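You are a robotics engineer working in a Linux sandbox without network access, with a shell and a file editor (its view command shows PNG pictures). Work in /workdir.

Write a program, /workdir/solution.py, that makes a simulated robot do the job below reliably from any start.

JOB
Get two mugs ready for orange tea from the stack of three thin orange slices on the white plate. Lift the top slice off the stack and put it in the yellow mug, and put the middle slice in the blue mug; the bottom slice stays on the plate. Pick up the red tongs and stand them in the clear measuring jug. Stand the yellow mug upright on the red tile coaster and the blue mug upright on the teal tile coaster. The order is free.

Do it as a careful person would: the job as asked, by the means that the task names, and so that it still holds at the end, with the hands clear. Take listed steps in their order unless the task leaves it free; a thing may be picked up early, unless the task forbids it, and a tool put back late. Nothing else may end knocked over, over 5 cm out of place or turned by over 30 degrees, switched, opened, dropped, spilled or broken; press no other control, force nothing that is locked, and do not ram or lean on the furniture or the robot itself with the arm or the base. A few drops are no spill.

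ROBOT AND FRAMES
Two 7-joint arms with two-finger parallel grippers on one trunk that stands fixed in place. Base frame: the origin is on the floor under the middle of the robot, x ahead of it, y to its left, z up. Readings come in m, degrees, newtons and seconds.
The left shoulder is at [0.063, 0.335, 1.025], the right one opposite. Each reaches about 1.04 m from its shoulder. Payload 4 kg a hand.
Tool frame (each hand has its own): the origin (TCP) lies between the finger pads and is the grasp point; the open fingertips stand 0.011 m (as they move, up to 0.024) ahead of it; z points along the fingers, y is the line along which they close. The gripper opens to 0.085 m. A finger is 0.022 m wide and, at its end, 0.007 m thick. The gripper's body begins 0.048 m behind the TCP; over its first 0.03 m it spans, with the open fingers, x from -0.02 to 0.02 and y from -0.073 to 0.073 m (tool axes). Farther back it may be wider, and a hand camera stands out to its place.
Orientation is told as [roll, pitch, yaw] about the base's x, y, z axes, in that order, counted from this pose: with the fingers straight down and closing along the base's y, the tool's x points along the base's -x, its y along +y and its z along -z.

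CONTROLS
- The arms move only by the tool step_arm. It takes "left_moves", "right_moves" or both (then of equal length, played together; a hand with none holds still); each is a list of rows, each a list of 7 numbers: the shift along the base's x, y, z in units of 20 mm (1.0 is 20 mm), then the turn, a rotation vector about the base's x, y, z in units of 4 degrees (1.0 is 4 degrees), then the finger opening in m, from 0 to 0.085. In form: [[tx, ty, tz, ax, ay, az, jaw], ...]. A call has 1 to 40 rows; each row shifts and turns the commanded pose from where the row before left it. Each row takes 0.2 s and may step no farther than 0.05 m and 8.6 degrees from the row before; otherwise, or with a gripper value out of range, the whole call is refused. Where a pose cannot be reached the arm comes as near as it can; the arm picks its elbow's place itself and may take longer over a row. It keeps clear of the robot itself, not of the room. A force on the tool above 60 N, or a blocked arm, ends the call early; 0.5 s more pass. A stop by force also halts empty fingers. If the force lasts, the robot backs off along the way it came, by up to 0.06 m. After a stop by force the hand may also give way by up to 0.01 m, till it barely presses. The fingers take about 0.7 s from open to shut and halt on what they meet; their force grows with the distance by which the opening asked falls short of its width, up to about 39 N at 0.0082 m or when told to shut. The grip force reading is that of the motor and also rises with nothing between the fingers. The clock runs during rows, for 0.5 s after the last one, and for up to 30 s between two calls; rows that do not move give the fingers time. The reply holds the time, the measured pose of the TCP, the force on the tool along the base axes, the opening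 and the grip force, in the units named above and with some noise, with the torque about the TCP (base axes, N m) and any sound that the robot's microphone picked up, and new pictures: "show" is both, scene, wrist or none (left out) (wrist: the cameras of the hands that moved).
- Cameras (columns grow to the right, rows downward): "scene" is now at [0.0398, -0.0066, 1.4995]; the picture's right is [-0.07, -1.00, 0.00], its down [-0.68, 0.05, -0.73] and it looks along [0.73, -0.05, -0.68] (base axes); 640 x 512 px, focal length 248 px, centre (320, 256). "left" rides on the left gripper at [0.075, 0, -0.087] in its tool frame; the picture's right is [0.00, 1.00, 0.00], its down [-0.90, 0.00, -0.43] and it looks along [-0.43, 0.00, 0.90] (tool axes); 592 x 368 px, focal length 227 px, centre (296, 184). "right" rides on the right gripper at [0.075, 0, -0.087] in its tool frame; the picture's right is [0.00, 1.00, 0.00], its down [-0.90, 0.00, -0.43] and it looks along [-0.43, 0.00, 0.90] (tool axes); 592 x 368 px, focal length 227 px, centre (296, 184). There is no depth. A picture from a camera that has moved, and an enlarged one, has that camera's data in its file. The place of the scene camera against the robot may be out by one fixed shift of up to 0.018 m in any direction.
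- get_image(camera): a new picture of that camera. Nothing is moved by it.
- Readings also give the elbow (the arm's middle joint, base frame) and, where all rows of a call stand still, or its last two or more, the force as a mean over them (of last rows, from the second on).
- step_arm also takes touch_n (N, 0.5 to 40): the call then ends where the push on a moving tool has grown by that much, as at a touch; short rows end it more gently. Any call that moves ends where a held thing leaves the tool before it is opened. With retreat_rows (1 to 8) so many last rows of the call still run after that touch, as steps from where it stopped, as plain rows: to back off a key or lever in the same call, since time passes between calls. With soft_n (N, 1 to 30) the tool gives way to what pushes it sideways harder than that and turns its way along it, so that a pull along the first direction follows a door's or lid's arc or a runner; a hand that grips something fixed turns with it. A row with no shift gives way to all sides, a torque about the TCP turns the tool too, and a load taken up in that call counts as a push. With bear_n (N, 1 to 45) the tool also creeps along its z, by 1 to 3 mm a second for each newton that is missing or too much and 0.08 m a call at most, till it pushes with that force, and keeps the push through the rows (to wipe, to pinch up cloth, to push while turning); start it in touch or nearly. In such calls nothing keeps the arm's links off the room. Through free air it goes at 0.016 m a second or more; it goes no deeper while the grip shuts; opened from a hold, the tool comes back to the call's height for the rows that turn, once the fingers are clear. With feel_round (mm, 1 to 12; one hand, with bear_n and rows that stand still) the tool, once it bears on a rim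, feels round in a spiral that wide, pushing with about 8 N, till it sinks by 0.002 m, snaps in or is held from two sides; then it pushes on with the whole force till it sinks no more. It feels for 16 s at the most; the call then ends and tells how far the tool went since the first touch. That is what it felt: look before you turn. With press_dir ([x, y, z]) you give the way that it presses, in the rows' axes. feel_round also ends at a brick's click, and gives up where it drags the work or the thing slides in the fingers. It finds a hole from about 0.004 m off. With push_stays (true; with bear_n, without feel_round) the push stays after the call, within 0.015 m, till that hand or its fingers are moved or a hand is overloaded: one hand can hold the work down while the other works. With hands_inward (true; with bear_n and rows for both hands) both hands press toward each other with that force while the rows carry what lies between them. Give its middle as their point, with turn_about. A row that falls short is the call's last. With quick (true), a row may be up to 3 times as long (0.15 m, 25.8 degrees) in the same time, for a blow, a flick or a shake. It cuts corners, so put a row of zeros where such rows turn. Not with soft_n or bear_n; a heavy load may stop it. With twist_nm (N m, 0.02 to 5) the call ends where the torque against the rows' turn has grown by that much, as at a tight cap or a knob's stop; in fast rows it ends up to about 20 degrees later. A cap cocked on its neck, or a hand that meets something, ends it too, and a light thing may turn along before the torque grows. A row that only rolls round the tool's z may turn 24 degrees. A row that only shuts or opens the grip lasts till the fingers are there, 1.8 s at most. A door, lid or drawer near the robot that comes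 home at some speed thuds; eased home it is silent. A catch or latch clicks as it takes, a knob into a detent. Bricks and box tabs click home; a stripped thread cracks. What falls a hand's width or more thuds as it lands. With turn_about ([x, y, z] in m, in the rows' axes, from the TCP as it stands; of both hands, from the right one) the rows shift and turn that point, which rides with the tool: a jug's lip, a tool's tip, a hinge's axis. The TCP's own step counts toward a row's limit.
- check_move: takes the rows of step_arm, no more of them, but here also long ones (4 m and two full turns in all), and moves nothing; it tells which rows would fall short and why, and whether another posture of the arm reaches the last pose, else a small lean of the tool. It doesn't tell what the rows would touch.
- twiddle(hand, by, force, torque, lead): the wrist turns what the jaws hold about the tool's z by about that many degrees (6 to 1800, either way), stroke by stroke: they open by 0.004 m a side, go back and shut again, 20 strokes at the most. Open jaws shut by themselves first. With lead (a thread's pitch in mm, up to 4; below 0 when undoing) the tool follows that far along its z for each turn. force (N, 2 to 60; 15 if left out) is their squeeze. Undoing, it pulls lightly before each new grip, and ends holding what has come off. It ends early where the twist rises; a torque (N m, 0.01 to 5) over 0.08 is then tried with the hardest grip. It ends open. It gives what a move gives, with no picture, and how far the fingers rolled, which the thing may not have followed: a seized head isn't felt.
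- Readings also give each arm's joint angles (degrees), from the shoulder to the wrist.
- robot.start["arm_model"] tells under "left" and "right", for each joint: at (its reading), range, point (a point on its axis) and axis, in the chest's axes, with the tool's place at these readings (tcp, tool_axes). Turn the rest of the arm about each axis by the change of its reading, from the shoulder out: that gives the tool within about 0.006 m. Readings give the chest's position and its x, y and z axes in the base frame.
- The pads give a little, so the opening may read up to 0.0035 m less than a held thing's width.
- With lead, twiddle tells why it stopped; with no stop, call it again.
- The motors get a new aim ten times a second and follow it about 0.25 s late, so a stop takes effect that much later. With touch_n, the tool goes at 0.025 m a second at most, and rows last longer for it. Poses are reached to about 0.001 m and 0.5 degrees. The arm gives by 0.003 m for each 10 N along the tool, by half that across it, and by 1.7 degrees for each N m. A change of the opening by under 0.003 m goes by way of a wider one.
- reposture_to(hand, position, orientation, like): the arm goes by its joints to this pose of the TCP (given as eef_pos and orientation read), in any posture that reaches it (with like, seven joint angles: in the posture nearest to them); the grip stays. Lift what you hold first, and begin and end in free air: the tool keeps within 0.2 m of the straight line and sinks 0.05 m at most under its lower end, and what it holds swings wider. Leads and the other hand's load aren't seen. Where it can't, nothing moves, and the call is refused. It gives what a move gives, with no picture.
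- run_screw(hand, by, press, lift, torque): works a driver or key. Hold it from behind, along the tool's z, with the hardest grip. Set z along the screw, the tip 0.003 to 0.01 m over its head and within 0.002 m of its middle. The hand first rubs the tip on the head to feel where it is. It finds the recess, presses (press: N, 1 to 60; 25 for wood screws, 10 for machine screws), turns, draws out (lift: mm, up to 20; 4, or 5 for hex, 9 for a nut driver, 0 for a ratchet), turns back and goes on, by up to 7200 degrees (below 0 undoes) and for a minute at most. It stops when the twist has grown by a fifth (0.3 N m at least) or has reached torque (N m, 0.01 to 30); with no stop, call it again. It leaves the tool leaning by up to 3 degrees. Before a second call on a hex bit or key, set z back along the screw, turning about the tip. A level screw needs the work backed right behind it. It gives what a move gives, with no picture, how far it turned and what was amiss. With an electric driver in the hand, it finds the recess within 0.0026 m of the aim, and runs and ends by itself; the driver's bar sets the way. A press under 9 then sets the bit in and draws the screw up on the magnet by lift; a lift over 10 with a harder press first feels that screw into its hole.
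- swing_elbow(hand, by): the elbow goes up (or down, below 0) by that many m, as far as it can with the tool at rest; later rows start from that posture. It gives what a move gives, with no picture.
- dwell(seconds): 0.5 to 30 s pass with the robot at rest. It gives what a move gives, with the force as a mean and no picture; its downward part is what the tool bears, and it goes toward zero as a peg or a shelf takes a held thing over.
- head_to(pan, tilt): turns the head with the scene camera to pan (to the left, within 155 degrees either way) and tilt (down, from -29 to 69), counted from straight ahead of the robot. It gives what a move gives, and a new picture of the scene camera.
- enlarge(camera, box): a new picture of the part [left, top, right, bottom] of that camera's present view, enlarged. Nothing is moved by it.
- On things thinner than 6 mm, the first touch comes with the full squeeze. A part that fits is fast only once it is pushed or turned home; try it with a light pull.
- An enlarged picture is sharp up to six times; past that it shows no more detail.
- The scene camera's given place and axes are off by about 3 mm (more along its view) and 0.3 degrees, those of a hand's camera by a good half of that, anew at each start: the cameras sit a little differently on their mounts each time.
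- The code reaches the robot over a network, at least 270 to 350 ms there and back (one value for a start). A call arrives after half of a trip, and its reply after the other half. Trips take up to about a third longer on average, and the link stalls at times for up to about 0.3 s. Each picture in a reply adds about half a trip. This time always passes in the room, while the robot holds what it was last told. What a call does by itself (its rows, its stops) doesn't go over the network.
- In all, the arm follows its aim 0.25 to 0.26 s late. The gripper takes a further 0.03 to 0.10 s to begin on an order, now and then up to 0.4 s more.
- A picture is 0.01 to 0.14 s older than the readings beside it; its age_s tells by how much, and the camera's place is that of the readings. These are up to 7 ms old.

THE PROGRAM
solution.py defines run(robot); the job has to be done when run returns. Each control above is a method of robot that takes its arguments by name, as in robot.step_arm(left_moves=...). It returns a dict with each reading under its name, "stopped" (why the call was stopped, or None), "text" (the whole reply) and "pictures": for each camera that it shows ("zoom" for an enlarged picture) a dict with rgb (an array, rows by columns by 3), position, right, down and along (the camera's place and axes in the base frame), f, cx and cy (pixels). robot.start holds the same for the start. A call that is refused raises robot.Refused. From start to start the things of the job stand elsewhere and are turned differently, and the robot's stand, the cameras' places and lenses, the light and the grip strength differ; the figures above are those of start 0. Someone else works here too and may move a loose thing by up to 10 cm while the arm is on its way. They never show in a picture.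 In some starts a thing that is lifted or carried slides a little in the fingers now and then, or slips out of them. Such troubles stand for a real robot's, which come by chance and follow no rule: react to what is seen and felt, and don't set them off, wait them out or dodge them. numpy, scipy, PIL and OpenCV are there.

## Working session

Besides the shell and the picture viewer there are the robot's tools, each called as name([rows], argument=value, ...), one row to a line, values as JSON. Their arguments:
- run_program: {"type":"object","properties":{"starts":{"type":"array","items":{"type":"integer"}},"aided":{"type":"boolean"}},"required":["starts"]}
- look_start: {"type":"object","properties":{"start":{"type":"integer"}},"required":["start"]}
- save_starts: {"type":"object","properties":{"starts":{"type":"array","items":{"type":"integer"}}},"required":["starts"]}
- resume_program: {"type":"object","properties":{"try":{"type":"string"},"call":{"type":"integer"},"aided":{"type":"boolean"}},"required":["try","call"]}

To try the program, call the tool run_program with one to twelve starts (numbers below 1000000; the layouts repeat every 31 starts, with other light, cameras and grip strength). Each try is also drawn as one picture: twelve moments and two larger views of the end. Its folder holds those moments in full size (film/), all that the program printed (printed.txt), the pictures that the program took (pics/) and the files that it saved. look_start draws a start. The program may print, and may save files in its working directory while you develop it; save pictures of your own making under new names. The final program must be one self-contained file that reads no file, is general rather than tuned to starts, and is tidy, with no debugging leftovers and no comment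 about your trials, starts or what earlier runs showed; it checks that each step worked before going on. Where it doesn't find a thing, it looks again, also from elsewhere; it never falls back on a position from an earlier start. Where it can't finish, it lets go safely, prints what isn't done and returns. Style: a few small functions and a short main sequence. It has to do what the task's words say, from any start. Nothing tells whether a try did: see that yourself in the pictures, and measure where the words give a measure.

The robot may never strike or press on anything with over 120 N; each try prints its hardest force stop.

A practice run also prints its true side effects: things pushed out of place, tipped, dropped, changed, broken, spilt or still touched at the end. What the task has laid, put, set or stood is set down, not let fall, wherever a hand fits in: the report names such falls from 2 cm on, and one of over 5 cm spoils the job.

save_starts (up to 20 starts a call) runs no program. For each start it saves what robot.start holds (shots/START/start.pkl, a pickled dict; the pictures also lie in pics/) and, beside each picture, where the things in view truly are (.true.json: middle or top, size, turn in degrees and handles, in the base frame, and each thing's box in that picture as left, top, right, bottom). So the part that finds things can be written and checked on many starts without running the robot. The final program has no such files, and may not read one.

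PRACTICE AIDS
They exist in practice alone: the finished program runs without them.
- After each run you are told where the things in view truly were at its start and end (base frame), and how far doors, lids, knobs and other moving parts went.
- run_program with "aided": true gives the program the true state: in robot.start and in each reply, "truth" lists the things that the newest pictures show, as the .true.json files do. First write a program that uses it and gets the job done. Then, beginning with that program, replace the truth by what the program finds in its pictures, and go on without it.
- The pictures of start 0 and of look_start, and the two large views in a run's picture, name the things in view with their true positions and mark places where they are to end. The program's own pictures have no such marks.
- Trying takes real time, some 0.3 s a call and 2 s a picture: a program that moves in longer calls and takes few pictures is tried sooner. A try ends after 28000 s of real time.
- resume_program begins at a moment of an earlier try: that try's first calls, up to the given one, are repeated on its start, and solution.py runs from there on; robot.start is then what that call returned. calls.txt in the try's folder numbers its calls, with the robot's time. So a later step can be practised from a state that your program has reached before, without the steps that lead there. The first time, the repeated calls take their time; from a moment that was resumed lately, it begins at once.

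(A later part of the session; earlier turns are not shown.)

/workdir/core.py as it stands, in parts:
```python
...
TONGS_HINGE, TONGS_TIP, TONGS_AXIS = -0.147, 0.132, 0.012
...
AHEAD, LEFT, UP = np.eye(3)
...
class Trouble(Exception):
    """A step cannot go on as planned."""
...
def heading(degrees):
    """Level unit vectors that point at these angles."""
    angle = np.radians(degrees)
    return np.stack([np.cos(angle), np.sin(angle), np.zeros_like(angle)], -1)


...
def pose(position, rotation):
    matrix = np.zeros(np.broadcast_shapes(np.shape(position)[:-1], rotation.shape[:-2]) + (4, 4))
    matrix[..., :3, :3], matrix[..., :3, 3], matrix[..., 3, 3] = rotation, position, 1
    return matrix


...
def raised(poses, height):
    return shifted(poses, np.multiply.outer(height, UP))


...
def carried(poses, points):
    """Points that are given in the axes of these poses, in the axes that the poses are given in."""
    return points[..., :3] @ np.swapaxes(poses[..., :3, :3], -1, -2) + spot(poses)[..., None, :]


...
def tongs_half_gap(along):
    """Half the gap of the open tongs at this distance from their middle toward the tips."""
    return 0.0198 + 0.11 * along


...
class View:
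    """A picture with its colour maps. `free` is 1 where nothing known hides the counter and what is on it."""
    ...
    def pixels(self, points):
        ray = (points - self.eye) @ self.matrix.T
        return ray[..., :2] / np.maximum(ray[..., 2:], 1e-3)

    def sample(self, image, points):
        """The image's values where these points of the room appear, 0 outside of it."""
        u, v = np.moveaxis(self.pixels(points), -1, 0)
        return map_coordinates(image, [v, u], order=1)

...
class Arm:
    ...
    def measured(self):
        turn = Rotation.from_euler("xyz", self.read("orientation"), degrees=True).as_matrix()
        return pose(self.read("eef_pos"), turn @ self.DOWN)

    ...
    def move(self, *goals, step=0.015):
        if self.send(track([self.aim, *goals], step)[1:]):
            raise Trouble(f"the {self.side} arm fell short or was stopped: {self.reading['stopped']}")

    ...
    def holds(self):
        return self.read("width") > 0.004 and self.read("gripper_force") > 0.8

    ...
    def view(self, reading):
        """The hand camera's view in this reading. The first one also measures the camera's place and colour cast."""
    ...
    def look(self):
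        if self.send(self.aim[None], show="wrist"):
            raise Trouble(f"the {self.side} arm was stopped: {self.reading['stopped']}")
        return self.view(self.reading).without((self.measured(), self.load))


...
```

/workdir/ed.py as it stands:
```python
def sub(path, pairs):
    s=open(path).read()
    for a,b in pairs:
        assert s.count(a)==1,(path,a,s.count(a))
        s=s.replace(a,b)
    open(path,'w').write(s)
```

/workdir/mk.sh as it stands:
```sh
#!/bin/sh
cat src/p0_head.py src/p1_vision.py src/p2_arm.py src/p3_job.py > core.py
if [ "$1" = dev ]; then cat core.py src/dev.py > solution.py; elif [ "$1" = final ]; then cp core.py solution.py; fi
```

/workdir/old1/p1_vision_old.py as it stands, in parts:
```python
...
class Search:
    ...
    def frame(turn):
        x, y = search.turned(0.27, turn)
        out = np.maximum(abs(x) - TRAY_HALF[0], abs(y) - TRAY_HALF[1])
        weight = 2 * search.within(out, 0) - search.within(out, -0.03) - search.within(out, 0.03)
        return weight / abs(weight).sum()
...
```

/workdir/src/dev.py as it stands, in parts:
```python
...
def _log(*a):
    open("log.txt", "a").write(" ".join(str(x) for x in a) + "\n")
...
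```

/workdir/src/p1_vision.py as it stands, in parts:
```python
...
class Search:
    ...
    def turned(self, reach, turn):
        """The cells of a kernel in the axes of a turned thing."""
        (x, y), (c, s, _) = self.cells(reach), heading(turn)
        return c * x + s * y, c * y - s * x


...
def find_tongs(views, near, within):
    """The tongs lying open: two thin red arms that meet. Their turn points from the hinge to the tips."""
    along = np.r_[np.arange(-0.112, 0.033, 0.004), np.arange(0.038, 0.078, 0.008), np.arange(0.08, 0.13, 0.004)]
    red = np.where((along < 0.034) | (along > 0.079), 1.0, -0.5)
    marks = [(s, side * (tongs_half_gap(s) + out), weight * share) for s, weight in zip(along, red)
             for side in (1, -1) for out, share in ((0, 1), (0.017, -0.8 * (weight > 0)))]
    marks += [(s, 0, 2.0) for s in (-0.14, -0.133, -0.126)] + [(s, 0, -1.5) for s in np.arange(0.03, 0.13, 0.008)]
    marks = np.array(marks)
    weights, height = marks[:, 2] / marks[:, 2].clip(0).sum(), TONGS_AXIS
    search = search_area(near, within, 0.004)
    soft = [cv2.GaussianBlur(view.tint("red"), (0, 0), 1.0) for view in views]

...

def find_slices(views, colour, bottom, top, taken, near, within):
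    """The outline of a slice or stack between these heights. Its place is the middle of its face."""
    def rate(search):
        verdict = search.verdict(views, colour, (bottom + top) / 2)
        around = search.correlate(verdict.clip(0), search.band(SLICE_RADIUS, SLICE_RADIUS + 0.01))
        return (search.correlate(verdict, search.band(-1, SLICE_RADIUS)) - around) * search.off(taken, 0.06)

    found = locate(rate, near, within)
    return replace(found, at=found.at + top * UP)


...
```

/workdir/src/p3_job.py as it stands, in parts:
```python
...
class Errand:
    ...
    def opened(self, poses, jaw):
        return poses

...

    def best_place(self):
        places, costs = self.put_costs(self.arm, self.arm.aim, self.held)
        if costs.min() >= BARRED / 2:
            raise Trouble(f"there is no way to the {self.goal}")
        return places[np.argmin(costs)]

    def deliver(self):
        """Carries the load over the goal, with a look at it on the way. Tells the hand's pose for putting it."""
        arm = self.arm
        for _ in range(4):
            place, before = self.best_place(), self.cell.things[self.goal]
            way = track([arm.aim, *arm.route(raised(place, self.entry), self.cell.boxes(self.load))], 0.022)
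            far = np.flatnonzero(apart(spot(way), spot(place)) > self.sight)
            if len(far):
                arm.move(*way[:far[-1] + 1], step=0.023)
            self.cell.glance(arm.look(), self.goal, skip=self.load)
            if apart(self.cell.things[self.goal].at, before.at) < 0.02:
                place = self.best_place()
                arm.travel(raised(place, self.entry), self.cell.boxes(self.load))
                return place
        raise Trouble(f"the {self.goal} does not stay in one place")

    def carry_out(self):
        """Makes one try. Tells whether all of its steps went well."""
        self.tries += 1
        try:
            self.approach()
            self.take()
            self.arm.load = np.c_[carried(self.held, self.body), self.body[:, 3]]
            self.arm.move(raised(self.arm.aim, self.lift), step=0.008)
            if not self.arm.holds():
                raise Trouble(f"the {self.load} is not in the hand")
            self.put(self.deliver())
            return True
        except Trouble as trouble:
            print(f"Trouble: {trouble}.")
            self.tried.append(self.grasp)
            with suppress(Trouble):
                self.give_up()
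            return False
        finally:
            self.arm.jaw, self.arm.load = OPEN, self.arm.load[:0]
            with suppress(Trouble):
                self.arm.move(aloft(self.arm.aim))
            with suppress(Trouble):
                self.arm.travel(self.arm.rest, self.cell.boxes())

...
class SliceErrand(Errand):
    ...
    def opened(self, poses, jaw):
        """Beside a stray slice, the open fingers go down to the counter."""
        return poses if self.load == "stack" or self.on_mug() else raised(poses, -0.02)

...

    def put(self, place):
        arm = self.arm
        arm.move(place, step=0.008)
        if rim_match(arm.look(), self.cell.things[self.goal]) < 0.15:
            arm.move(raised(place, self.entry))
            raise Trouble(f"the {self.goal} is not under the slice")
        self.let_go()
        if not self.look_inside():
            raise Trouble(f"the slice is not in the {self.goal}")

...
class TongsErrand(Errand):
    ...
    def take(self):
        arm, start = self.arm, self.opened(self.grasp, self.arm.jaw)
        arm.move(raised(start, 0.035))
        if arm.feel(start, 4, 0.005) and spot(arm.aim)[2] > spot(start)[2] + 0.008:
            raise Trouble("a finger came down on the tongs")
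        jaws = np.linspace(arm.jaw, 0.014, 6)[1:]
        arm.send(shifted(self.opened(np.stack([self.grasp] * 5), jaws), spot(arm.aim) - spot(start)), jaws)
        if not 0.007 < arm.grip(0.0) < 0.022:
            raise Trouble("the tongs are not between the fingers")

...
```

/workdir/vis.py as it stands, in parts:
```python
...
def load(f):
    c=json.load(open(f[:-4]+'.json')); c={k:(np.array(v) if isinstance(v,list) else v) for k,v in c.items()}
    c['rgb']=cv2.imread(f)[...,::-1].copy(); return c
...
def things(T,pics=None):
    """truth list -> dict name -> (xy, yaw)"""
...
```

run_program(starts=[93,94,96,98,99,101,104,107], aided=true)

```text
start 93: the program ran to its end; ended at 258 s after 90 calls; force stops 0; side effects: none; picture: runs/031_start93/film.png
truly, at the start (base frame, m): orange slice middle [0.56, -0.431, 0.9], turned 90.0 degrees; mug middle [0.49, -0.004, 0.92], turned -19.0 degrees; orange slice middle [0.56, -0.431, 0.892], turned 90.0 degrees; mug middle [0.498, -0.174, 0.92], turned -103.0 degrees; tongs middle [0.776, 0.157, 0.89], turned 16.0 degrees; measuring jug middle [0.505, 0.231, 0.947], turned 120.0 degrees; tile coaster middle [0.848, -0.088, 0.879], turned 41.0 degrees; tile coaster middle [0.648, -0.089, 0.879], turned 79.0 degrees
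truly, at the end (base frame, m): orange slice middle [0.56, -0.431, 0.9], turned 90.0 degrees; mug middle [0.49, -0.004, 0.92], turned -19.0 degrees; orange slice middle [0.56, -0.431, 0.892], turned 90.0 degrees; mug middle [0.498, -0.174, 0.92], turned -103.0 degrees; tongs middle [0.775, 0.159, 0.89], turned 15.0 degrees; measuring jug middle [0.505, 0.231, 0.947], turned 120.0 degrees; tile coaster middle [0.848, -0.088, 0.879], turned 41.0 degrees; tile coaster middle [0.648, -0.089, 0.879], turned 79.0 degrees; coffee bag middle [0.62, -0.99, 0.937], turned 75.0 degrees; repellent bottle middle [0.58, 0.635, 0.953], turned 16.0 degrees; candle jar lid middle [0.675, 0.62, 0.97], turned 90.0 degrees; hand gel bottle middle [0.585, 0.56, 0.975], turned -18.0 degrees; citronella candle jar middle [0.675, 0.62, 0.925], turned 90.0 degrees; tea tin lid middle [0.652, 0.54, 0.948], turned 90.0 degrees
truly, parts that move: plate drawer slides from 0 (shut) to 425 (open) mm: 0 at the start, 0 to 0 on the way, 0 at the end; linen top drawer slides from 0 (shut) to 425 (open) mm: 0 at the start, 0 to 0 on the way, 0 at the end

start 94: the program ran to its end; ended at 265 s after 90 calls; force stops 0; side effects: none; picture: runs/031_start94/film.png
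truly, at the start (base frame, m): orange slice middle [0.56, -0.27, 0.9], turned 90.0 degrees; mug middle [0.632, 0.03, 0.92], turned 42.0 degrees; orange slice middle [0.56, -0.27, 0.892], turned 90.0 degrees; mug middle [0.487, -0.009, 0.92], turned 83.0 degrees; tongs middle [0.642, 0.285, 0.89], turned 90.0 degrees; measuring jug middle [0.48, 0.385, 0.947], turned -112.0 degrees; tile coaster middle [0.751, 0.236, 0.879], turned -95.0 degrees; tile coaster middle [0.768, -0.148, 0.879], turned -84.0 degrees; orange slice middle [0.56, -0.27, 0.884], turned 90.0 degrees; fruit plate middle [0.577, -0.24, 0.884], turned 90.0 degrees
truly, at the end (base frame, m): orange slice middle [0.56, -0.27, 0.9], turned 90.0 degrees; mug middle [0.632, 0.03, 0.92], turned 42.0 degrees; orange slice middle [0.56, -0.27, 0.892], turned 90.0 degrees; mug middle [0.487, -0.009, 0.92], turned 83.0 degrees; tongs middle [0.658, 0.292, 0.89], turned 82.0 degrees; measuring jug middle [0.48, 0.385, 0.947], turned -112.0 degrees; tile coaster middle [0.751, 0.236, 0.879], turned -95.0 degrees; tile coaster middle [0.768, -0.148, 0.879], turned -84.0 degrees; coffee bag middle [0.62, -0.94, 0.937], turned 75.0 degrees; repellent bottle middle [0.58, 0.685, 0.953], turned 16.0 degrees; candle jar lid middle [0.675, 0.67, 0.97], turned 90.0 degrees; hand gel bottle middle [0.585, 0.61, 0.975], turned -18.0 degrees; citronella candle jar middle [0.675, 0.67, 0.925], turned 90.0 degrees; tea tin lid middle [0.652, 0.59, 0.948], turned 90.0 degrees; tea tin middle [0.652, 0.59, 0.914], turned 90.0 degrees; rattan tray middle [0.72, 0.64, 0.902], turned -180.0 degrees
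truly, parts that move: plate drawer slides from 0 (shut) to 425 (open) mm: 0 at the start, 0 to 0 on the way, 0 at the end; linen top drawer slides from 0 (shut) to 425 (open) mm: 0 at the start, 0 to 0 on the way, 0 at the end

start 96: the program ran to its end; ended at 289 s after 96 calls; force stops 0; side effects: none; picture: runs/031_start96/film.png
truly, at the start (base frame, m): orange slice middle [0.56, -0.389, 0.9], turned 90.0 degrees; mug middle [0.547, 0.017, 0.92], turned 112.0 degrees; orange slice middle [0.56, -0.389, 0.892], turned 90.0 degrees; mug middle [0.51, -0.17, 0.92], turned -164.0 degrees; tongs middle [0.599, 0.273, 0.89], turned 108.0 degrees; measuring jug middle [0.455, 0.406, 0.947], turned 87.0 degrees; tile coaster middle [0.699, 0.003, 0.879], turned 84.0 degrees; tile coaster middle [0.845, -0.304, 0.879], turned -95.0 degrees
truly, at the end (base frame, m): orange slice middle [0.56, -0.389, 0.9], turned 90.0 degrees; mug middle [0.547, 0.017, 0.92], turned 112.0 degrees; orange slice middle [0.56, -0.389, 0.892], turned 90.0 degrees; mug middle [0.51, -0.17, 0.92], turned -164.0 degrees; tongs middle [0.611, 0.205, 0.89], turned 109.0 degrees; measuring jug middle [0.455, 0.408, 0.947], turned 91.0 degrees; tile coaster middle [0.699, 0.003, 0.879], turned 84.0 degrees; tile coaster middle [0.845, -0.304, 0.879], turned -95.0 degrees; coffee bag middle [0.62, -0.94, 0.937], turned 75.0 degrees; repellent bottle middle [0.58, 0.685, 0.953], turned 16.0 degrees; candle jar lid middle [0.675, 0.67, 0.97], turned 90.0 degrees; hand gel bottle middle [0.585, 0.61, 0.975], turned -18.0 degrees; citronella candle jar middle [0.675, 0.67, 0.925], turned 90.0 degrees; tea tin lid middle [0.652, 0.59, 0.948], turned 90.0 degrees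; tea tin middle [0.652, 0.59, 0.914], turned 90.0 degrees; rattan tray middle [0.72, 0.64, 0.902], turned -180.0 degrees
truly, parts that move: linen top drawer slides from 0 (shut) to 425 (open) mm: 0 at the start, 0 to 0 on the way, 0 at the end; plate drawer slides from 0 (shut) to 425 (open) mm: 0 at the start, 0 to 0 on the way, 0 at the end

start 98: the program ran to its end; ended at 259 s after 90 calls; force stops 0; side effects: none; picture: runs/031_start98/film.png
truly, at the start (base frame, m): orange slice middle [0.498, -0.31, 0.9], turned 90.0 degrees; mug middle [0.5, 0.131, 0.92], turned -93.0 degrees; orange slice middle [0.498, -0.31, 0.892], turned 90.0 degrees; mug middle [0.435, -0.032, 0.92], turned -93.0 degrees; tongs middle [0.749, 0.283, 0.89], turned -159.0 degrees; measuring jug middle [0.478, 0.328, 0.947], turned -54.0 degrees; tile coaster middle [0.806, -0.075, 0.879], turned 175.0 degrees; tile coaster middle [0.741, -0.233, 0.879], turned -92.0 degrees; fruit plate middle [0.515, -0.28, 0.884], turned 90.0 degrees; orange slice middle [0.498, -0.31, 0.884], turned 90.0 degrees
truly, at the end (base frame, m): orange slice middle [0.498, -0.31, 0.9], turned 90.0 degrees; mug middle [0.5, 0.131, 0.92], turned -93.0 degrees; orange slice middle [0.498, -0.31, 0.892], turned 90.0 degrees; mug middle [0.435, -0.032, 0.92], turned -93.0 degrees; tongs middle [0.741, 0.281, 0.89], turned -159.0 degrees; measuring jug middle [0.478, 0.328, 0.947], turned -54.0 degrees; tile coaster middle [0.806, -0.075, 0.879], turned 175.0 degrees; tile coaster middle [0.741, -0.233, 0.879], turned -92.0 degrees; coffee bag middle [0.62, -0.94, 0.937], turned 75.0 degrees; repellent bottle middle [0.58, 0.685, 0.953], turned 16.0 degrees; candle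 jar lid middle [0.675, 0.67, 0.97], turned 90.0 degrees; hand gel bottle middle [0.585, 0.61, 0.975], turned -18.0 degrees; citronella candle jar middle [0.675, 0.67, 0.925], turned 90.0 degrees; tea tin lid middle [0.652, 0.59, 0.948], turned 90.0 degrees; tea tin middle [0.652, 0.59, 0.914], turned 90.0 degrees; rattan tray middle [0.72, 0.64, 0.902], turned -180.0 degrees
truly, parts that move: linen top drawer slides from 0 (shut) to 425 (open) mm: 0 at the start, 0 to 0 on the way, 0 at the end

start 99: the program ran to its end; ended at 253 s after 87 calls; force stops 0; side effects: none; picture: runs/031_start99/film.png
truly, at the start (base frame, m): orange slice middle [0.56, -0.461, 0.9], turned 90.0 degrees; mug middle [0.511, -0.053, 0.92], turned -70.0 degrees; orange slice middle [0.56, -0.461, 0.892], turned 90.0 degrees; mug middle [0.477, -0.231, 0.92], turned -44.0 degrees; tongs middle [0.748, 0.238, 0.89], turned 177.0 degrees; measuring jug middle [0.52, 0.135, 0.947], turned -89.0 degrees; tile coaster middle [0.677, -0.241, 0.879], turned 55.0 degrees; tile coaster middle [0.844, -0.119, 0.879], turned 34.0 degrees
truly, at the end (base frame, m): orange slice middle [0.56, -0.461, 0.9], turned 90.0 degrees; mug middle [0.511, -0.053, 0.92], turned -70.0 degrees; orange slice middle [0.56, -0.461, 0.892], turned 90.0 degrees; mug middle [0.477, -0.231, 0.92], turned -44.0 degrees; tongs middle [0.771, 0.215, 0.89], turned -179.0 degrees; measuring jug middle [0.52, 0.135, 0.947], turned -89.0 degrees; tile coaster middle [0.677, -0.241, 0.879], turned 55.0 degrees; tile coaster middle [0.844, -0.119, 0.879], turned 34.0 degrees; coffee bag middle [0.62, -0.99, 0.937], turned 75.0 degrees; repellent bottle middle [0.58, 0.635, 0.953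], turned 16.0 degrees; candle jar lid middle [0.675, 0.62, 0.97], turned 90.0 degrees; hand gel bottle middle [0.585, 0.56, 0.975], turned -18.0 degrees; citronella candle jar middle [0.675, 0.62, 0.925], turned 90.0 degrees; tea tin lid middle [0.652, 0.54, 0.948], turned 90.0 degrees
truly, parts that move: linen top drawer slides from 0 (shut) to 425 (open) mm: 0 at the start, 0 to 0 on the way, 0 at the end

start 101: the program ran to its end; ended at 262 s after 90 calls; force stops 0; side effects: none; picture: runs/031_start101/film.png
truly, at the start (base frame, m): orange slice middle [0.503, -0.41, 0.9], turned 90.0 degrees; mug middle [0.45, 0.008, 0.92], turned 90.0 degrees; orange slice middle [0.503, -0.41, 0.892], turned 90.0 degrees; mug middle [0.49, -0.137, 0.92], turned -114.0 degrees; tongs middle [0.788, 0.313, 0.89], turned -154.0 degrees; measuring jug middle [0.466, 0.187, 0.947], turned 75.0 degrees; tile coaster middle [0.818, -0.044, 0.879], turned -116.0 degrees; tile coaster middle [0.659, -0.042, 0.879], turned 32.0 degrees; fruit plate middle [0.52, -0.38, 0.884], turned 90.0 degrees; orange slice middle [0.503, -0.41, 0.884], turned 90.0 degrees
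truly, at the end (base frame, m): orange slice middle [0.503, -0.41, 0.9], turned 90.0 degrees; mug middle [0.45, 0.008, 0.92], turned 90.0 degrees; orange slice middle [0.503, -0.41, 0.892], turned 90.0 degrees; mug middle [0.49, -0.137, 0.92], turned -114.0 degrees; tongs middle [0.782, 0.311, 0.89], turned -156.0 degrees; measuring jug middle [0.466, 0.187, 0.947], turned 75.0 degrees; tile coaster middle [0.818, -0.044, 0.879], turned -116.0 degrees; tile coaster middle [0.659, -0.042, 0.879], turned 32.0 degrees; coffee bag middle [0.62, -1.04, 0.937], turned 75.0 degrees; repellent bottle middle [0.58, 0.585, 0.953], turned 16.0 degrees; candle jar lid middle [0.675, 0.57, 0.97], turned 90.0 degrees; hand gel bottle middle [0.585, 0.51, 0.975], turned -18.0 degrees
truly, parts that move: linen top drawer slides from 0 (shut) to 425 (open) mm: 0 at the start, 0 to 0 on the way, 0 at the end

start 104: the program ran to its end; ended at 245 s after 81 calls; force stops 0; side effects: none; picture: runs/031_start104/film.png
truly, at the start (base frame, m): orange slice middle [0.652, -0.36, 0.9], turned 90.0 degrees; mug middle [0.468, 0.12, 0.92], turned -163.0 degrees; orange slice middle [0.652, -0.36, 0.892], turned 90.0 degrees; mug middle [0.553, -0.1, 0.92], turned 128.0 degrees; tongs middle [0.792, 0.147, 0.89], turned 95.0 degrees; measuring jug middle [0.57, 0.299, 0.947], turned -137.0 degrees; tile coaster middle [0.897, 0.127, 0.879], turned 106.0 degrees; tile coaster middle [0.93, -0.009, 0.879], turned -56.0 degrees
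truly, at the end (base frame, m): orange slice middle [0.652, -0.36, 0.9], turned 90.0 degrees; mug middle [0.468, 0.12, 0.92], turned -163.0 degrees; orange slice middle [0.652, -0.36, 0.892], turned 90.0 degrees; mug middle [0.553, -0.1, 0.92], turned 128.0 degrees; tongs middle [0.742, 0.209, 0.89], turned 56.0 degrees; measuring jug middle [0.57, 0.299, 0.947], turned -137.0 degrees; tile coaster middle [0.897, 0.127, 0.879], turned 106.0 degrees; tile coaster middle [0.93, -0.009, 0.879], turned -56.0 degrees; coffee bag middle [0.62, -0.99, 0.937], turned 75.0 degrees; repellent bottle middle [0.58, 0.635, 0.953], turned 16.0 degrees; candle jar lid middle [0.675, 0.62, 0.97], turned 90.0 degrees; hand gel bottle middle [0.585, 0.56, 0.975], turned -18.0 degrees; citronella candle jar middle [0.675, 0.62, 0.925], turned 90.0 degrees; tea tin lid middle [0.652, 0.54, 0.948], turned 90.0 degrees
truly, parts that move: plate drawer slides from 0 (shut) to 425 (open) mm: 0 at the start, 0 to 0 on the way, 0 at the end; linen top drawer slides from 0 (shut) to 425 (open) mm: 0 at the start, 0 to 0 on the way, 0 at the end

start 107: the program ran to its end; ended at 241 s after 81 calls; force stops 0; side effects: none; picture: runs/031_start107/film.png
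truly, at the start (base frame, m): orange slice middle [0.717, -0.41, 0.9], turned 90.0 degrees; mug middle [0.511, -0.016, 0.92], turned -24.0 degrees; orange slice middle [0.717, -0.41, 0.892], turned 90.0 degrees; mug middle [0.674, -0.111, 0.92], turned 89.0 degrees; tongs middle [0.891, 0.092, 0.89], turned -69.0 degrees; measuring jug middle [0.653, 0.292, 0.947], turned 58.0 degrees; tile coaster middle [0.708, 0.081, 0.879], turned 91.0 degrees; tile coaster middle [0.944, -0.138, 0.879], turned 144.0 degrees
truly, at the end (base frame, m): orange slice middle [0.717, -0.41, 0.9], turned 90.0 degrees; mug middle [0.511, -0.016, 0.92], turned -24.0 degrees; orange slice middle [0.717, -0.41, 0.892], turned 90.0 degrees; mug middle [0.674, -0.111, 0.92], turned 89.0 degrees; tongs middle [1.002, 0.095, 0.89], turned -53.0 degrees; measuring jug middle [0.653, 0.292, 0.947], turned 58.0 degrees; tile coaster middle [0.708, 0.081, 0.879], turned 91.0 degrees; tile coaster middle [0.944, -0.138, 0.879], turned 145.0 degrees; coffee bag middle [0.62, -1.04, 0.937], turned 75.0 degrees; repellent bottle middle [0.58, 0.585, 0.953], turned 16.0 degrees; candle jar lid middle [0.675, 0.57, 0.97], turned 90.0 degrees; hand gel bottle middle [0.585, 0.51, 0.975], turned -18.0 degrees; citronella candle jar middle [0.675, 0.57, 0.925], turned 90.0 degrees
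```

```bash
cd /workdir; cat > th.py <<'E'
import glob,pickle,numpy as np,cv2
from core import *
from PIL import Image, ImageDraw
D=[]
for f in sorted(glob.glob('runs/031_*/hold.pkl')):
    for d in pickle.load(open(f,'rb')):
        d['run']=f[14:-9]; D.append(d)
def view_of(d): return View(d['pic'], d['tool'][:3,:3]@d['cam'], d['cast'])
def true_slide(d):
    if not d['truth']: return np.nan
    fr=d['tool']@d['held']; c=np.linalg.inv(fr)@np.append(d['truth'][0]['centre'],1)
    return -( -c[0]-(TONGS_TIP-TONGS_HINGE)/2)   # + = lower end sticks out more
if __name__=='__main__':
    S=[d for d in D if d['tag']!='lift']
    print(len(D),len(S))
    W=Image.new('RGB',(130*16,368*3)); 
    for i,d in enumerate(S[:48]):
        v=view_of(d); im=Image.fromarray(d['pic']['rgb']).convert('RGB'); dr=ImageDraw.Draw(im)
        fr=d['tool']@d['held']; e=d['end']
        for s,c in ((TONGS_HINGE,'cyan'),(.034,'yellow'),(.079,'lime'),(TONGS_TIP,'white')):
            u,w=v.pixels(carried(fr,np.array([[(s-e)*np.sign(e),0,0.]])))[0]
            if 0<w<368: dr.line((u+15,w,u+45,w),fill=c,width=2)
        im=im.crop((231,0,361,368)); ImageDraw.Draw(im).text((2,2),"%s %s\n%.0f %s"%(d['run'],d['tag'],1000*true_slide(d),'T' if e>0 else 'H'),fill='white')
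        W.paste(im,(130*(i%16),368*(i//16)))
    W.save('/tmp/a.png')
E
python3 th.py; grep -c TROUBLE runs/031*/log.txt; grep TROUBLE runs/031*/log.txt | cut -c1-170
```

```text
65 39
runs/031_start101/log.txt:0
runs/031_start104/log.txt:1
runs/031_start107/log.txt:2
runs/031_start93/log.txt:0
runs/031_start94/log.txt:0
runs/031_start96/log.txt:2
runs/031_start98/log.txt:0
runs/031_start99/log.txt:1
runs/031_start104/log.txt:TROUBLE a finger came down on the tongs
runs/031_start107/log.txt:TROUBLE the tongs are not between the fingers
runs/031_start107/log.txt:TROUBLE the tongs are not between the fingers
runs/031_start96/log.txt:TROUBLE the tongs are not between the fingers
runs/031_start96/log.txt:TROUBLE the tongs is not where it was
runs/031_start99/log.txt:TROUBLE the tongs are not between the fingers
```

View /tmp/a.png

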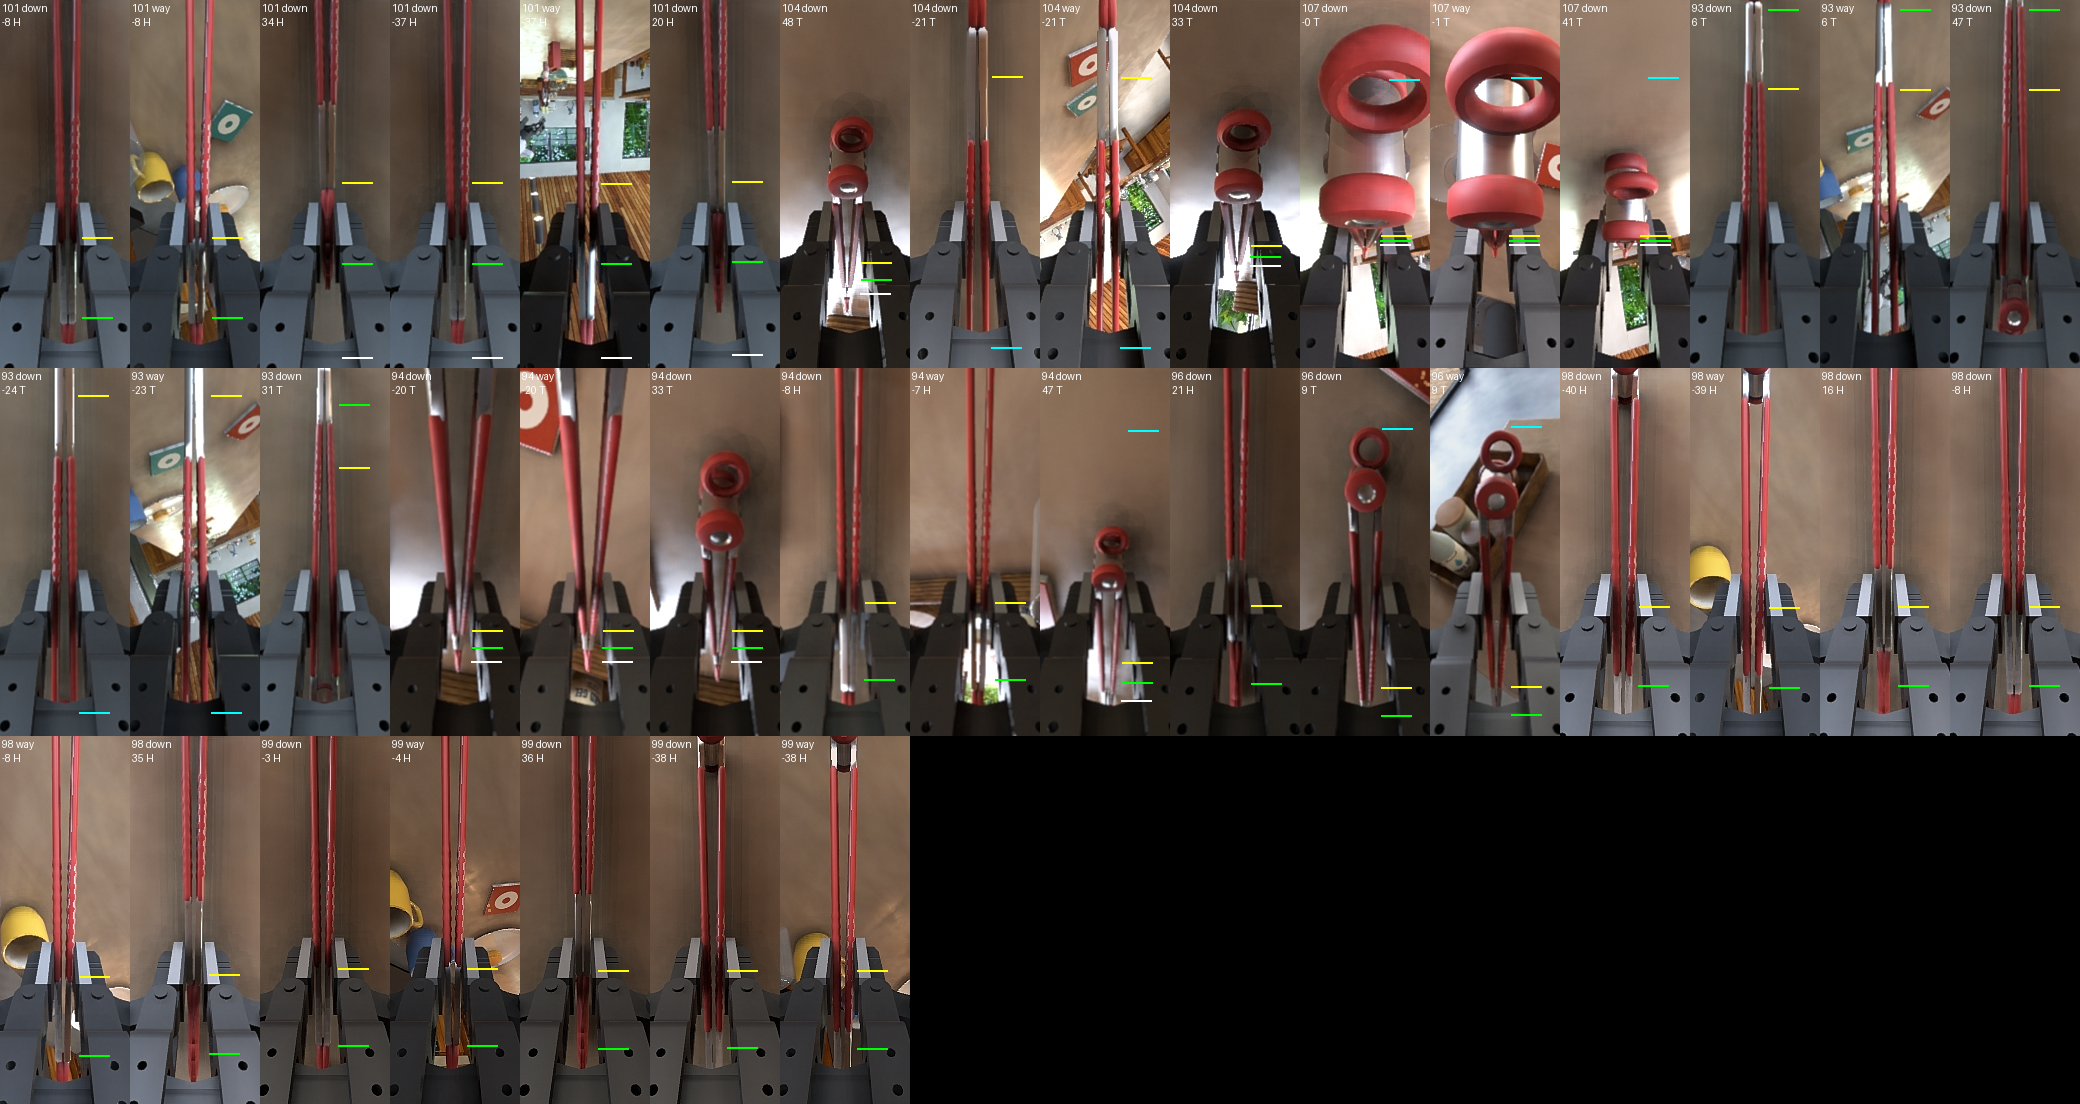

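```bash
cd /workdir && cat > th2.py <<'E'
from th import *
def tongs_slide(view, frame, end, zt=0.006, pen=40, vmax=0.62, hinge=(-0.13,-0.115)):
    """How far shut tongs stand out beyond their frame's end, told by their red and their bare parts."""
    reach, across = np.arange(-0.08, 0.36, 0.002), np.linspace(-0.009, 0.009, 13)
    points = carried(frame, np.stack(np.broadcast_arrays(-reach[:, None], across, zt), -1))
    u, v = np.moveaxis(view.pixels(points[:, 6]), -1, 0)
    seen = (v > 0) & (v < view.centre[1] + vmax * view.focal)
    red = view.sample(view.colour["red"], points).max(1)
    slides = np.arange(-0.08, 0.081, 0.002)
    along = end - np.sign(end) * (reach + slides[:, None])
    coated = (TONGS_HINGE < along) & (along < TONGS_TIP) & ~((0.034 < along) & (along < 0.079)) 
    w = np.abs(np.gradient(v)).clip(0, 4) / 4
    return slides[np.argmax(coated @ ((2 * red - 1) * seen * w) - pen * abs(slides))]
for zt,pen in ((0,20),(0.006,20),(0.006,60)):
  print(zt,pen)
  out=[]
  for d in D:
    v=view_of(d); s=tongs_slide(v,d['tool']@d['held'],d['end'],zt,pen); t=true_slide(d)
    out.append("%s%s%s %.0f/%.0f%s"%(d['run'],d['tag'][0],'T' if d['end']>0 else 'H',1000*t,1000*s,' !!' if abs(t-s)>.012 else ''))
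  print(' | '.join(out))
E
python3 th2.py; for r in 104 107 96 99; do grep -B9 TROUBLE runs/031_start$r/log.txt | sed 's/J \[[^]]*\]//' | cut -c1-140 | grep -v " F [a-su-z]"; done
```

```text
0 20
101dH -8/-4 | 101lH -9/-4 | 101wH -8/-2 | 101dH 34/42 | 101lH 35/42 | 101dH -37/-32 | 101lH -37/-32 | 101wH -37/-32 | 101dH 20/28 | 101lH 21/28 | 104dT 48/40 | 104lT 47/40 | 104dT -21/-26 | 104lT -21/-26 | 104wT -21/-26 | 104dT 33/28 | 104lT 33/28 | 107dT -0/-8 | 107lT -1/-8 | 107wT -1/-8 | 107dT 41/22 !! | 107lT 40/22 !! | 93dT 6/4 | 93lT 6/4 | 93wT 6/4 | 93dT 47/46 | 93lT 47/46 | 93dT -24/-28 | 93lT -23/-30 | 93wT -23/-30 | 93dT 31/30 | 93lT 30/30 | 94dT -20/16 !! | 94lT -19/16 !! | 94wT -20/16 !! | 94dT 33/26 | 94lT 33/26 | 94dH -8/-6 | 94lH -7/-6 | 94wH -7/-4 | 94dT 47/40 | 94lT 47/40 | 96dH 21/24 | 96lH 21/24 | 96dT 9/0 | 96lT 8/0 | 96wT 9/2 | 98dH -40/-40 | 98lH -40/-40 | 98wH -39/-38 | 98dH 16/22 | 98lH 16/22 | 98dH -8/-4 | 98lH -9/-6 | 98wH -8/-2 | 98dH 35/42 | 98lH 35/42 | 99dH -3/0 | 99lH -3/2 | 99wH -4/2 | 99dH 36/44 | 99lH 36/44 | 99dH -38/-36 | 99lH -39/-36 | 99wH -38/-36
0.006 20
101dH -8/0 | 101lH -9/0 | 101wH -8/0 | 101dH 34/42 | 101lH 35/42 | 101dH -37/-30 | 101lH -37/-28 | 101wH -37/-28 | 101dH 20/28 | 101lH 21/28 | 104dT 48/36 | 104lT 47/36 | 104dT -21/-28 | 104lT -21/-28 | 104wT -21/-28 | 104dT 33/22 | 104lT 33/22 | 107dT -0/-12 | 107lT -1/-12 | 107wT -1/-12 | 107dT 41/10 !! | 107lT 40/10 !! | 93dT 6/0 | 93lT 6/0 | 93wT 6/0 | 93dT 47/42 | 93lT 47/42 | 93dT -24/-30 | 93lT -23/-30 | 93wT -23/-30 | 93dT 31/26 | 93lT 30/24 | 94dT -20/-12 | 94lT -19/12 !! | 94wT -20/14 !! | 94dT 33/24 | 94lT 33/24 | 94dH -8/-4 | 94lH -7/-4 | 94wH -7/-2 | 94dT 47/36 | 94lT 47/36 | 96dH 21/26 | 96lH 21/26 | 96dT 9/0 | 96lT 8/0 | 96wT 9/2 | 98dH -40/-36 | 98lH -40/-36 | 98wH -39/-36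 | 98dH 16/22 | 98lH 16/22 | 98dH -8/-2 | 98lH -9/-4 | 98wH -8/-2 | 98dH 35/42 | 98lH 35/42 | 99dH -3/2 | 99lH -3/2 | 99wH -4/2 | 99dH 36/44 | 99lH 36/44 | 99dH -38/-32 | 99lH -39/-32 | 99wH -38/-32
0.006 60
101dH -8/0 | 101lH -9/0 | 101wH -8/0 | 101dH 34/42 | 101lH 35/42 | 101dH -37/-30 | 101lH -37/-28 | 101wH -37/-28 | 101dH 20/28 | 101lH 21/28 | 104dT 48/36 | 104lT 47/36 | 104dT -21/-28 | 104lT -21/-28 | 104wT -21/-28 | 104dT 33/22 | 104lT 33/22 | 107dT -0/-12 | 107lT -1/-12 | 107wT -1/-12 | 107dT 41/10 !! | 107lT 40/10 !! | 93dT 6/0 | 93lT 6/0 | 93wT 6/0 | 93dT 47/42 | 93lT 47/42 | 93dT -24/-30 | 93lT -23/-30 | 93wT -23/-30 | 93dT 31/26 | 93lT 30/24 | 94dT -20/-12 | 94lT -19/12 !! | 94wT -20/12 !! | 94dT 33/24 | 94lT 33/24 | 94dH -8/-4 | 94lH -7/-4 | 94wH -7/-2 | 94dT 47/36 | 94lT 47/36 | 96dH 21/26 | 96lH 21/26 | 96dT 9/0 | 96lT 8/0 | 96wT 9/2 | 98dH -40/-36 | 98lH -40/-36 | 98wH -39/-36 | 98dH 16/22 | 98lH 16/22 | 98dH -8/-2 | 98lH -9/-2 | 98wH -8/-2 | 98dH 35/42 | 98lH 35/42 | 99dH -3/2 | 99lH -3/2 | 99wH -4/2 | 99dH 36/44 | 99lH 36/44 | 99dH -38/-32 | 99lH -39/-32 | 99wH -38/-32
11 t48 l 16 touch [0.78  0.208 0.989] err [-0.7 1.4 0.4] jaw 0.078 w 0.0785 g 0 F [0 0 0]  
12 t49 l 1 look [0.78  0.208 0.989] err [-0.7 1.5 0.4] jaw 0.078 w 0.0785 g 0 F [0 0 0]  
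    F tongs [0.8069 0.1434 0.875 ] 95 m0.80 d[0.2 0.3 0.0] 0.2s
  PLAN left 4.60 [0.799 0.178 0.908] az-58 t28 xaz89 0.5s
13 t52 l 5  [0.799 0.18  0.944] err [0.5 1.4 0.3] jaw 0.078 w 0.0785 g 0 F [-0 0 -0]  
      T tongs [0.731, 0.209, 0.89] yaw 68.0 tilt 0 [0.875, 0.905] tool [47.5 -76.3 18.2]
14 t55 l 9 touch [0.798 0.179 0.92 ] err [-0.5 2.2 11.8] jaw 0.078 w 0.0785 g 0 F [1 -1 1]  stopped in row 8 (left hand): the force on the t
      T tongs [0.729, 0.211, 0.89] yaw 67.0 tilt 0 [0.875, 0.905] tool [40.3 -70.8 -3.6]
TROUBLE a finger came down on the tongs
57 t173 l 1 look [0.826 0.18  0.983] err [0.6 -0.2 -0.5] jaw 0.058 w 0.0586 g 0 F [1 -0 0]  
    F tongs [0.8908 0.084  0.875 ] -62 m0.72 d[-1.4 2.9 0.0] 0.1s
  PLAN left 7.53 [0.85  0.153 0.908] az-47 t36 xaz110 0.4s
58 t176 l 7  [0.866 0.127 0.942] err [1.9 0.7 -1.1] jaw 0.058 w 0.0586 g 0 F [-0 -0 0]  
      T tongs [0.965, 0.063, 0.89] yaw -79.0 tilt 0 [0.875, 0.905] tool [-48.6 47.6 108.9]
59 t178 l 8 touch [0.863 0.125 0.908] err [0.9 -0.3 -0.7] jaw 0.058 w 0.0586 g 0 F [0 -0 -0]  
60 t181 l 5  [0.864 0.125 0.909] err [1.4 -0.5 0.3] jaw 0.014 w 0.0146 g 0 F [0 -1 -1]  
61 t183 l 2  [0.864 0.125 0.909] err [1.4 -0.5 0.4] jaw 0.000 w 0.0000 g 18 F [-0 -1 0]  
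TROUBLE the tongs are not between the fingers
--
71 t215 l 20 touch [0.887 0.147 0.965] err [1.6 0.3 -0.3] jaw 0.080 w 0.0803 g 0 F [-0 0 0]  
72 t216 l 1 look [0.887 0.147 0.965] err [1.6 0.3 -0.1] jaw 0.080 w 0.0803 g 0 F [0 -0 1]  
    F tongs [0.9537 0.0549 0.875 ] -80 m0.85 d[-1.7 11.2 0.0] 0.2s
  PLAN left 14.33 [0.927 0.115 0.905] az-47 t57 xaz96 0.6s
73 t218 l 4  [0.916 0.136 0.944] err [1.0 -0.7 -1.0] jaw 0.080 w 0.0803 g 0 F [0 -0 -0]  
74 t221 l 8 touch [0.915 0.137 0.909] err [1.5 -0.1 -1.2] jaw 0.080 w 0.0803 g 0 F [-0 1 0]  
75 t223 l 5  [0.915 0.137 0.909] err [1.9 0.0 3.0] jaw 0.014 w 0.0140 g 1 F [1 -0 4]  
76 t225 l 2  [0.916 0.137 0.91 ] err [2.4 -0.2 3.5] jaw 0.000 w 0.0040 g 20 F [0 1 4]  
      T tongs [0.994, 0.088, 0.901] yaw -51.0 tilt 19 [0.875, 0.928] tool [-28.8 36.5 80.1]
TROUBLE the tongs are not between the fingers
12 t56 l 1 look [0.596 0.338 0.99 ] err [1.0 0.6 0.3] jaw 0.078 w 0.0782 g 0 F [0 1 -1]  
    F tongs [0.6133 0.2804 0.875 ] 108 m0.92 d[-0.8 2.9 0.0] 0.1s
  PLAN left 2.62 [0.603 0.312 0.906] az-72 t25 xaz-72 0.4s
13 t58 l 5  [0.591 0.351 0.94 ] err [0.7 0.2 -0.9] jaw 0.078 w 0.0782 g 0 F [0 0 -0]  
      T tongs [0.596, 0.206, 0.89] yaw 110.0 tilt 0 [0.875, 0.905] tool [105.0 40.3 103.9]
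14 t61 l 8 touch [0.589 0.351 0.907] err [-0.0 0.6 -0.1] jaw 0.078 w 0.0782 g 0 F [0 0 -0]  
      T tongs [0.596, 0.197, 0.89] yaw 111.0 tilt 0 [0.875, 0.905] tool [127.4 41.7 77.5]
15 t64 l 5  [0.589 0.351 0.907] err [0.1 0.6 0.2] jaw 0.014 w 0.0144 g 0 F [1 0 0]  
16 t65 l 2  [0.589 0.351 0.907] err [-0.1 0.5 0.1] jaw 0.000 w 0.0055 g 24 F [0 -0 -1]  
TROUBLE the tongs are not between the fingers
--
    F tongs [0.6293 0.3021 0.875 ] 102 m0.22 d[16.0 21.7 0.0] 0.2s
    F tongs [0.6194 0.2041 0.875 ] 114 m0.61 d[6.1 -76.3 0.0] 0.2s
  PLAN left 3.15 [0.626 0.232 0.908] az89 t27 xaz-67 0.4s
46 t146 l 15 touch [0.626 0.202 0.99 ] err [1.0 1.3 -0.7] jaw 0.064 w 0.0641 g 0 F [-0 0 -0]  
47 t147 l 1 look [0.626 0.202 0.99 ] err [1.1 1.3 -0.4] jaw 0.064 w 0.0641 g 0 F [0 -1 1]  
    F tongs [0.6306 0.3012 0.875 ] 101 m0.24 d[17.3 20.8 0.0] 0.2s
    F tongs [0.6195 0.2038 0.875 ] 114 m0.59 d[6.3 -76.6 0.0] 0.2s
  PLAN left 3.15 [0.626 0.232 0.908] az89 t27 xaz-67 0.4s
48 t150 l 6  [0.627 0.201 1.059] err [1.5 0.9 -0.6] jaw 0.064 w 0.0641 g 0 F [-1 -0 0]  
TROUBLE the tongs is not where it was
    F tongs [0.7489 0.2537 0.875 ] 178 m0.91 d[-1.3 0.8 0.0] 0.2s
  PLAN left 2.98 [0.715 0.255 0.906] az-2 t25 xaz-2 0.5s
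13 t57 l 5  [0.691 0.257 0.94 ] err [0.5 0.6 -1.1] jaw 0.078 w 0.0786 g 0 F [-1 0 0]  
      T tongs [0.739, 0.174, 0.89] yaw 157.0 tilt 0 [0.875, 0.905] tool [26.3 80.4 67.4]
14 t59 l 8 touch [0.691 0.256 0.906] err [1.5 0.9 -1.0] jaw 0.078 w 0.0786 g 0 F [-1 -0 1]  
15 t62 l 5  [0.691 0.257 0.906] err [1.6 1.6 -1.0] jaw 0.014 w 0.0136 g 0 F [0 0 1]  
      T tongs [0.769, 0.215, 0.89] yaw 178.0 tilt 0 [0.875, 0.905] tool [65.4 38.4 48.4]
16 t64 l 2  [0.691 0.256 0.906] err [1.5 0.9 -0.8] jaw 0.000 w 0.0052 g 36 F [-0 -0 0]  
      T tongs [0.771, 0.214, 0.89] yaw -179.0 tilt 0 [0.875, 0.905] tool [66.9 39.2 49.4]
TROUBLE the tongs are not between the fingers
```

```bash
cd /workdir && cp -r src src_030 && python3 - <<'E'
from ed import sub
sub('src/p1_vision.py',[
('''    along = np.r_[np.arange(-0.112, 0.033, 0.004), np.arange(0.038, 0.078, 0.008), np.arange(0.08, 0.13, 0.004)]
''','''    along = np.r_[np.arange(-0.112, 0.033, 0.004), np.arange(0.038, 0.078, 0.008), np.arange(0.08, 0.13, 0.004)]
'''),
('''def find_slices(views''','''def tongs_offset(view, frame, spread):
    """How far the tongs lie off this frame along their length, told by their red parts; infinite if they are not
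    on its line. Their spread is 1 when they are open, 0 when shut."""
    slides = np.arange(-0.08, 0.081, 0.002)
    along = np.r_[np.arange(TONGS_HINGE, 0.034, 0.002), np.arange(0.079, TONGS_TIP, 0.002)]
    half_gap = 0.004 + spread * (tongs_half_gap(along) - 0.004)
    across = (half_gap[:, None] + np.linspace(-0.005, 0.005, 6)) * np.array([1, -1])[:, None, None]
    points = carried(frame, np.stack(np.broadcast_arrays((along + slides[:, None])[:, None, :, None], across, 0), -1))
    pixels, onward = (view.pixels(points[..., 3, :] + step * frame[:3, 0]) for step in (0, 0.002))
    shown = view.sample(view.free, points[..., 3, :]) if spread else (0 < pixels[..., 1]) & (pixels[..., 1] < view.centre[1] + 0.62 * view.focal)
    weights = shown * np.linalg.norm(onward - pixels, axis=-1).clip(max=4)
    scores = ((2 * view.sample(view.colour["red"], points).max(-1) - 1) * weights).sum((1, 2))
    best = np.argmax(scores - 160 * abs(slides))
    return abs(slides[best]) if scores[best] > 0.2 * weights[best].sum() else np.inf


def find_slices(views'''),
])
sub('src/p3_job.py',[
('''    def best_place(self):''','''    def check_hold(self):
        if not self.arm.holds():
            raise Trouble(f"the {self.load} is not in the hand")

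    def best_place(self):'''),
('''                arm.move(*way[:far[-1] + 1], step=0.023)
''','''                arm.move(*way[:far[-1] + 1], step=0.023)
            self.check_hold()
'''),
('''            if not self.arm.holds():
                raise Trouble(f"the {self.load} is not in the hand")
            self.put''','''            self.check_hold()
            self.put'''),
('''        arm, start = self.arm, self.opened(self.grasp, self.arm.jaw)
        arm.move(raised(start, 0.035))
''','''        arm, tongs, start = self.arm, self.cell.things[self.load], self.opened(self.grasp, self.arm.jaw)
        arm.move(raised(start, 0.035))
        if tongs_offset(arm.look(), pose(tongs.at + TONGS_AXIS * UP, turned(UP, tongs.turn)), 1) > 0.025:
            raise Trouble("the tongs are not under the fingers")
'''),
('''    def put(self, place):
        """The hand hides''','''    def check_hold(self):
        """Tongs that stand out farther than planned would knock against the jug."""
        super().check_hold()
        tips_down = (self.grasp @ self.held)[:3, 0] @ heading(self.cell.things[self.load].turn) > 0
        middle = pose(-TONGS_TIP * AHEAD, np.eye(3)) if tips_down else pose(TONGS_HINGE * AHEAD, turned(UP, 180))
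        if tongs_offset(self.arm.look(), self.arm.measured() @ self.held @ middle, 0) > 0.018:
            raise Trouble("the tongs do not sit in the hand as planned")

    def put(self, place):
        """The hand hides'''),
])
E
cat >> src/dev.py <<'E'
_TO = []
def tongs_offset(view, frame, spread, _f=tongs_offset):
    import pickle
    t = _time.process_time(); o = _f(view, frame, spread); _log("  V tongs_offset", spread, "%.3f" % o, "%.2fs" % (_time.process_time() - t))
    _TO.append(dict(red=view.colour["red"].astype(np.float16), free=view.free.astype(np.float16), eye=view.eye, matrix=view.matrix, centre=view.centre, focal=view.focal, frame=frame, spread=spread, o=o,
                    truth=[x for a in _ARMS if spread == spread for x in a.reading.get("truth", []) if "tongs" in x["name"] and a.reading["clock"] == max(b.reading["clock"] for b in _ARMS)]))
    pickle.dump(_TO, open("to.pkl", "wb")); return o
E
./mk.sh dev; cat > th2.py <<'E'
from th import *
import time
out=[]
for d in D:
    v=view_of(d); middle = pose(-TONGS_TIP * AHEAD, np.eye(3)) if d['end']>0 else pose(TONGS_HINGE * AHEAD, turned(UP, 180))
    t0=time.time(); s=tongs_offset(v,d['tool']@d['held']@middle,0); t=true_slide(d)
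    out.append("%s%s%s %.0f/%.0f%s"%(d['run'],d['tag'][0],'T' if d['end']>0 else 'H',1000*t,1000*s,' !!' if abs(abs(t)-s)>.012 else ''))
print(' | '.join(out), time.time()-t0)
E
python3 th2.py
```

```text
101dH -8/4 | 101lH -9/4 | 101wH -8/2 | 101dH 34/42 | 101lH 35/42 | 101dH -37/32 | 101lH -37/32 | 101wH -37/32 | 101dH 20/28 | 101lH 21/28 | 104dT 48/inf !! | 104lT 47/inf !! | 104dT -21/26 | 104lT -21/26 | 104wT -21/26 | 104dT 33/inf !! | 104lT 33/inf !! | 107dT -0/6 | 107lT -1/6 | 107wT -1/6 | 107dT 41/24 !! | 107lT 40/22 !! | 93dT 6/4 | 93lT 6/6 | 93wT 6/4 | 93dT 47/48 | 93lT 47/46 | 93dT -24/28 | 93lT -23/28 | 93wT -23/28 | 93dT 31/32 | 93lT 30/30 | 94dT -20/16 | 94lT -19/16 | 94wT -20/18 | 94dT 33/28 | 94lT 33/28 | 94dH -8/6 | 94lH -7/6 | 94wH -7/4 | 94dT 47/40 | 94lT 47/inf !! | 96dH 21/24 | 96lH 21/24 | 96dT 9/0 | 96lT 8/0 | 96wT 9/2 | 98dH -40/40 | 98lH -40/38 | 98wH -39/38 | 98dH 16/20 | 98lH 16/22 | 98dH -8/4 | 98lH -9/4 | 98wH -8/2 | 98dH 35/40 | 98lH 35/40 | 99dH -3/0 | 99lH -3/0 | 99wH -4/0 | 99dH 36/44 | 99lH 36/44 | 99dH -38/36 | 99lH -39/36 | 99wH -38/36 0.03238081932067871
```

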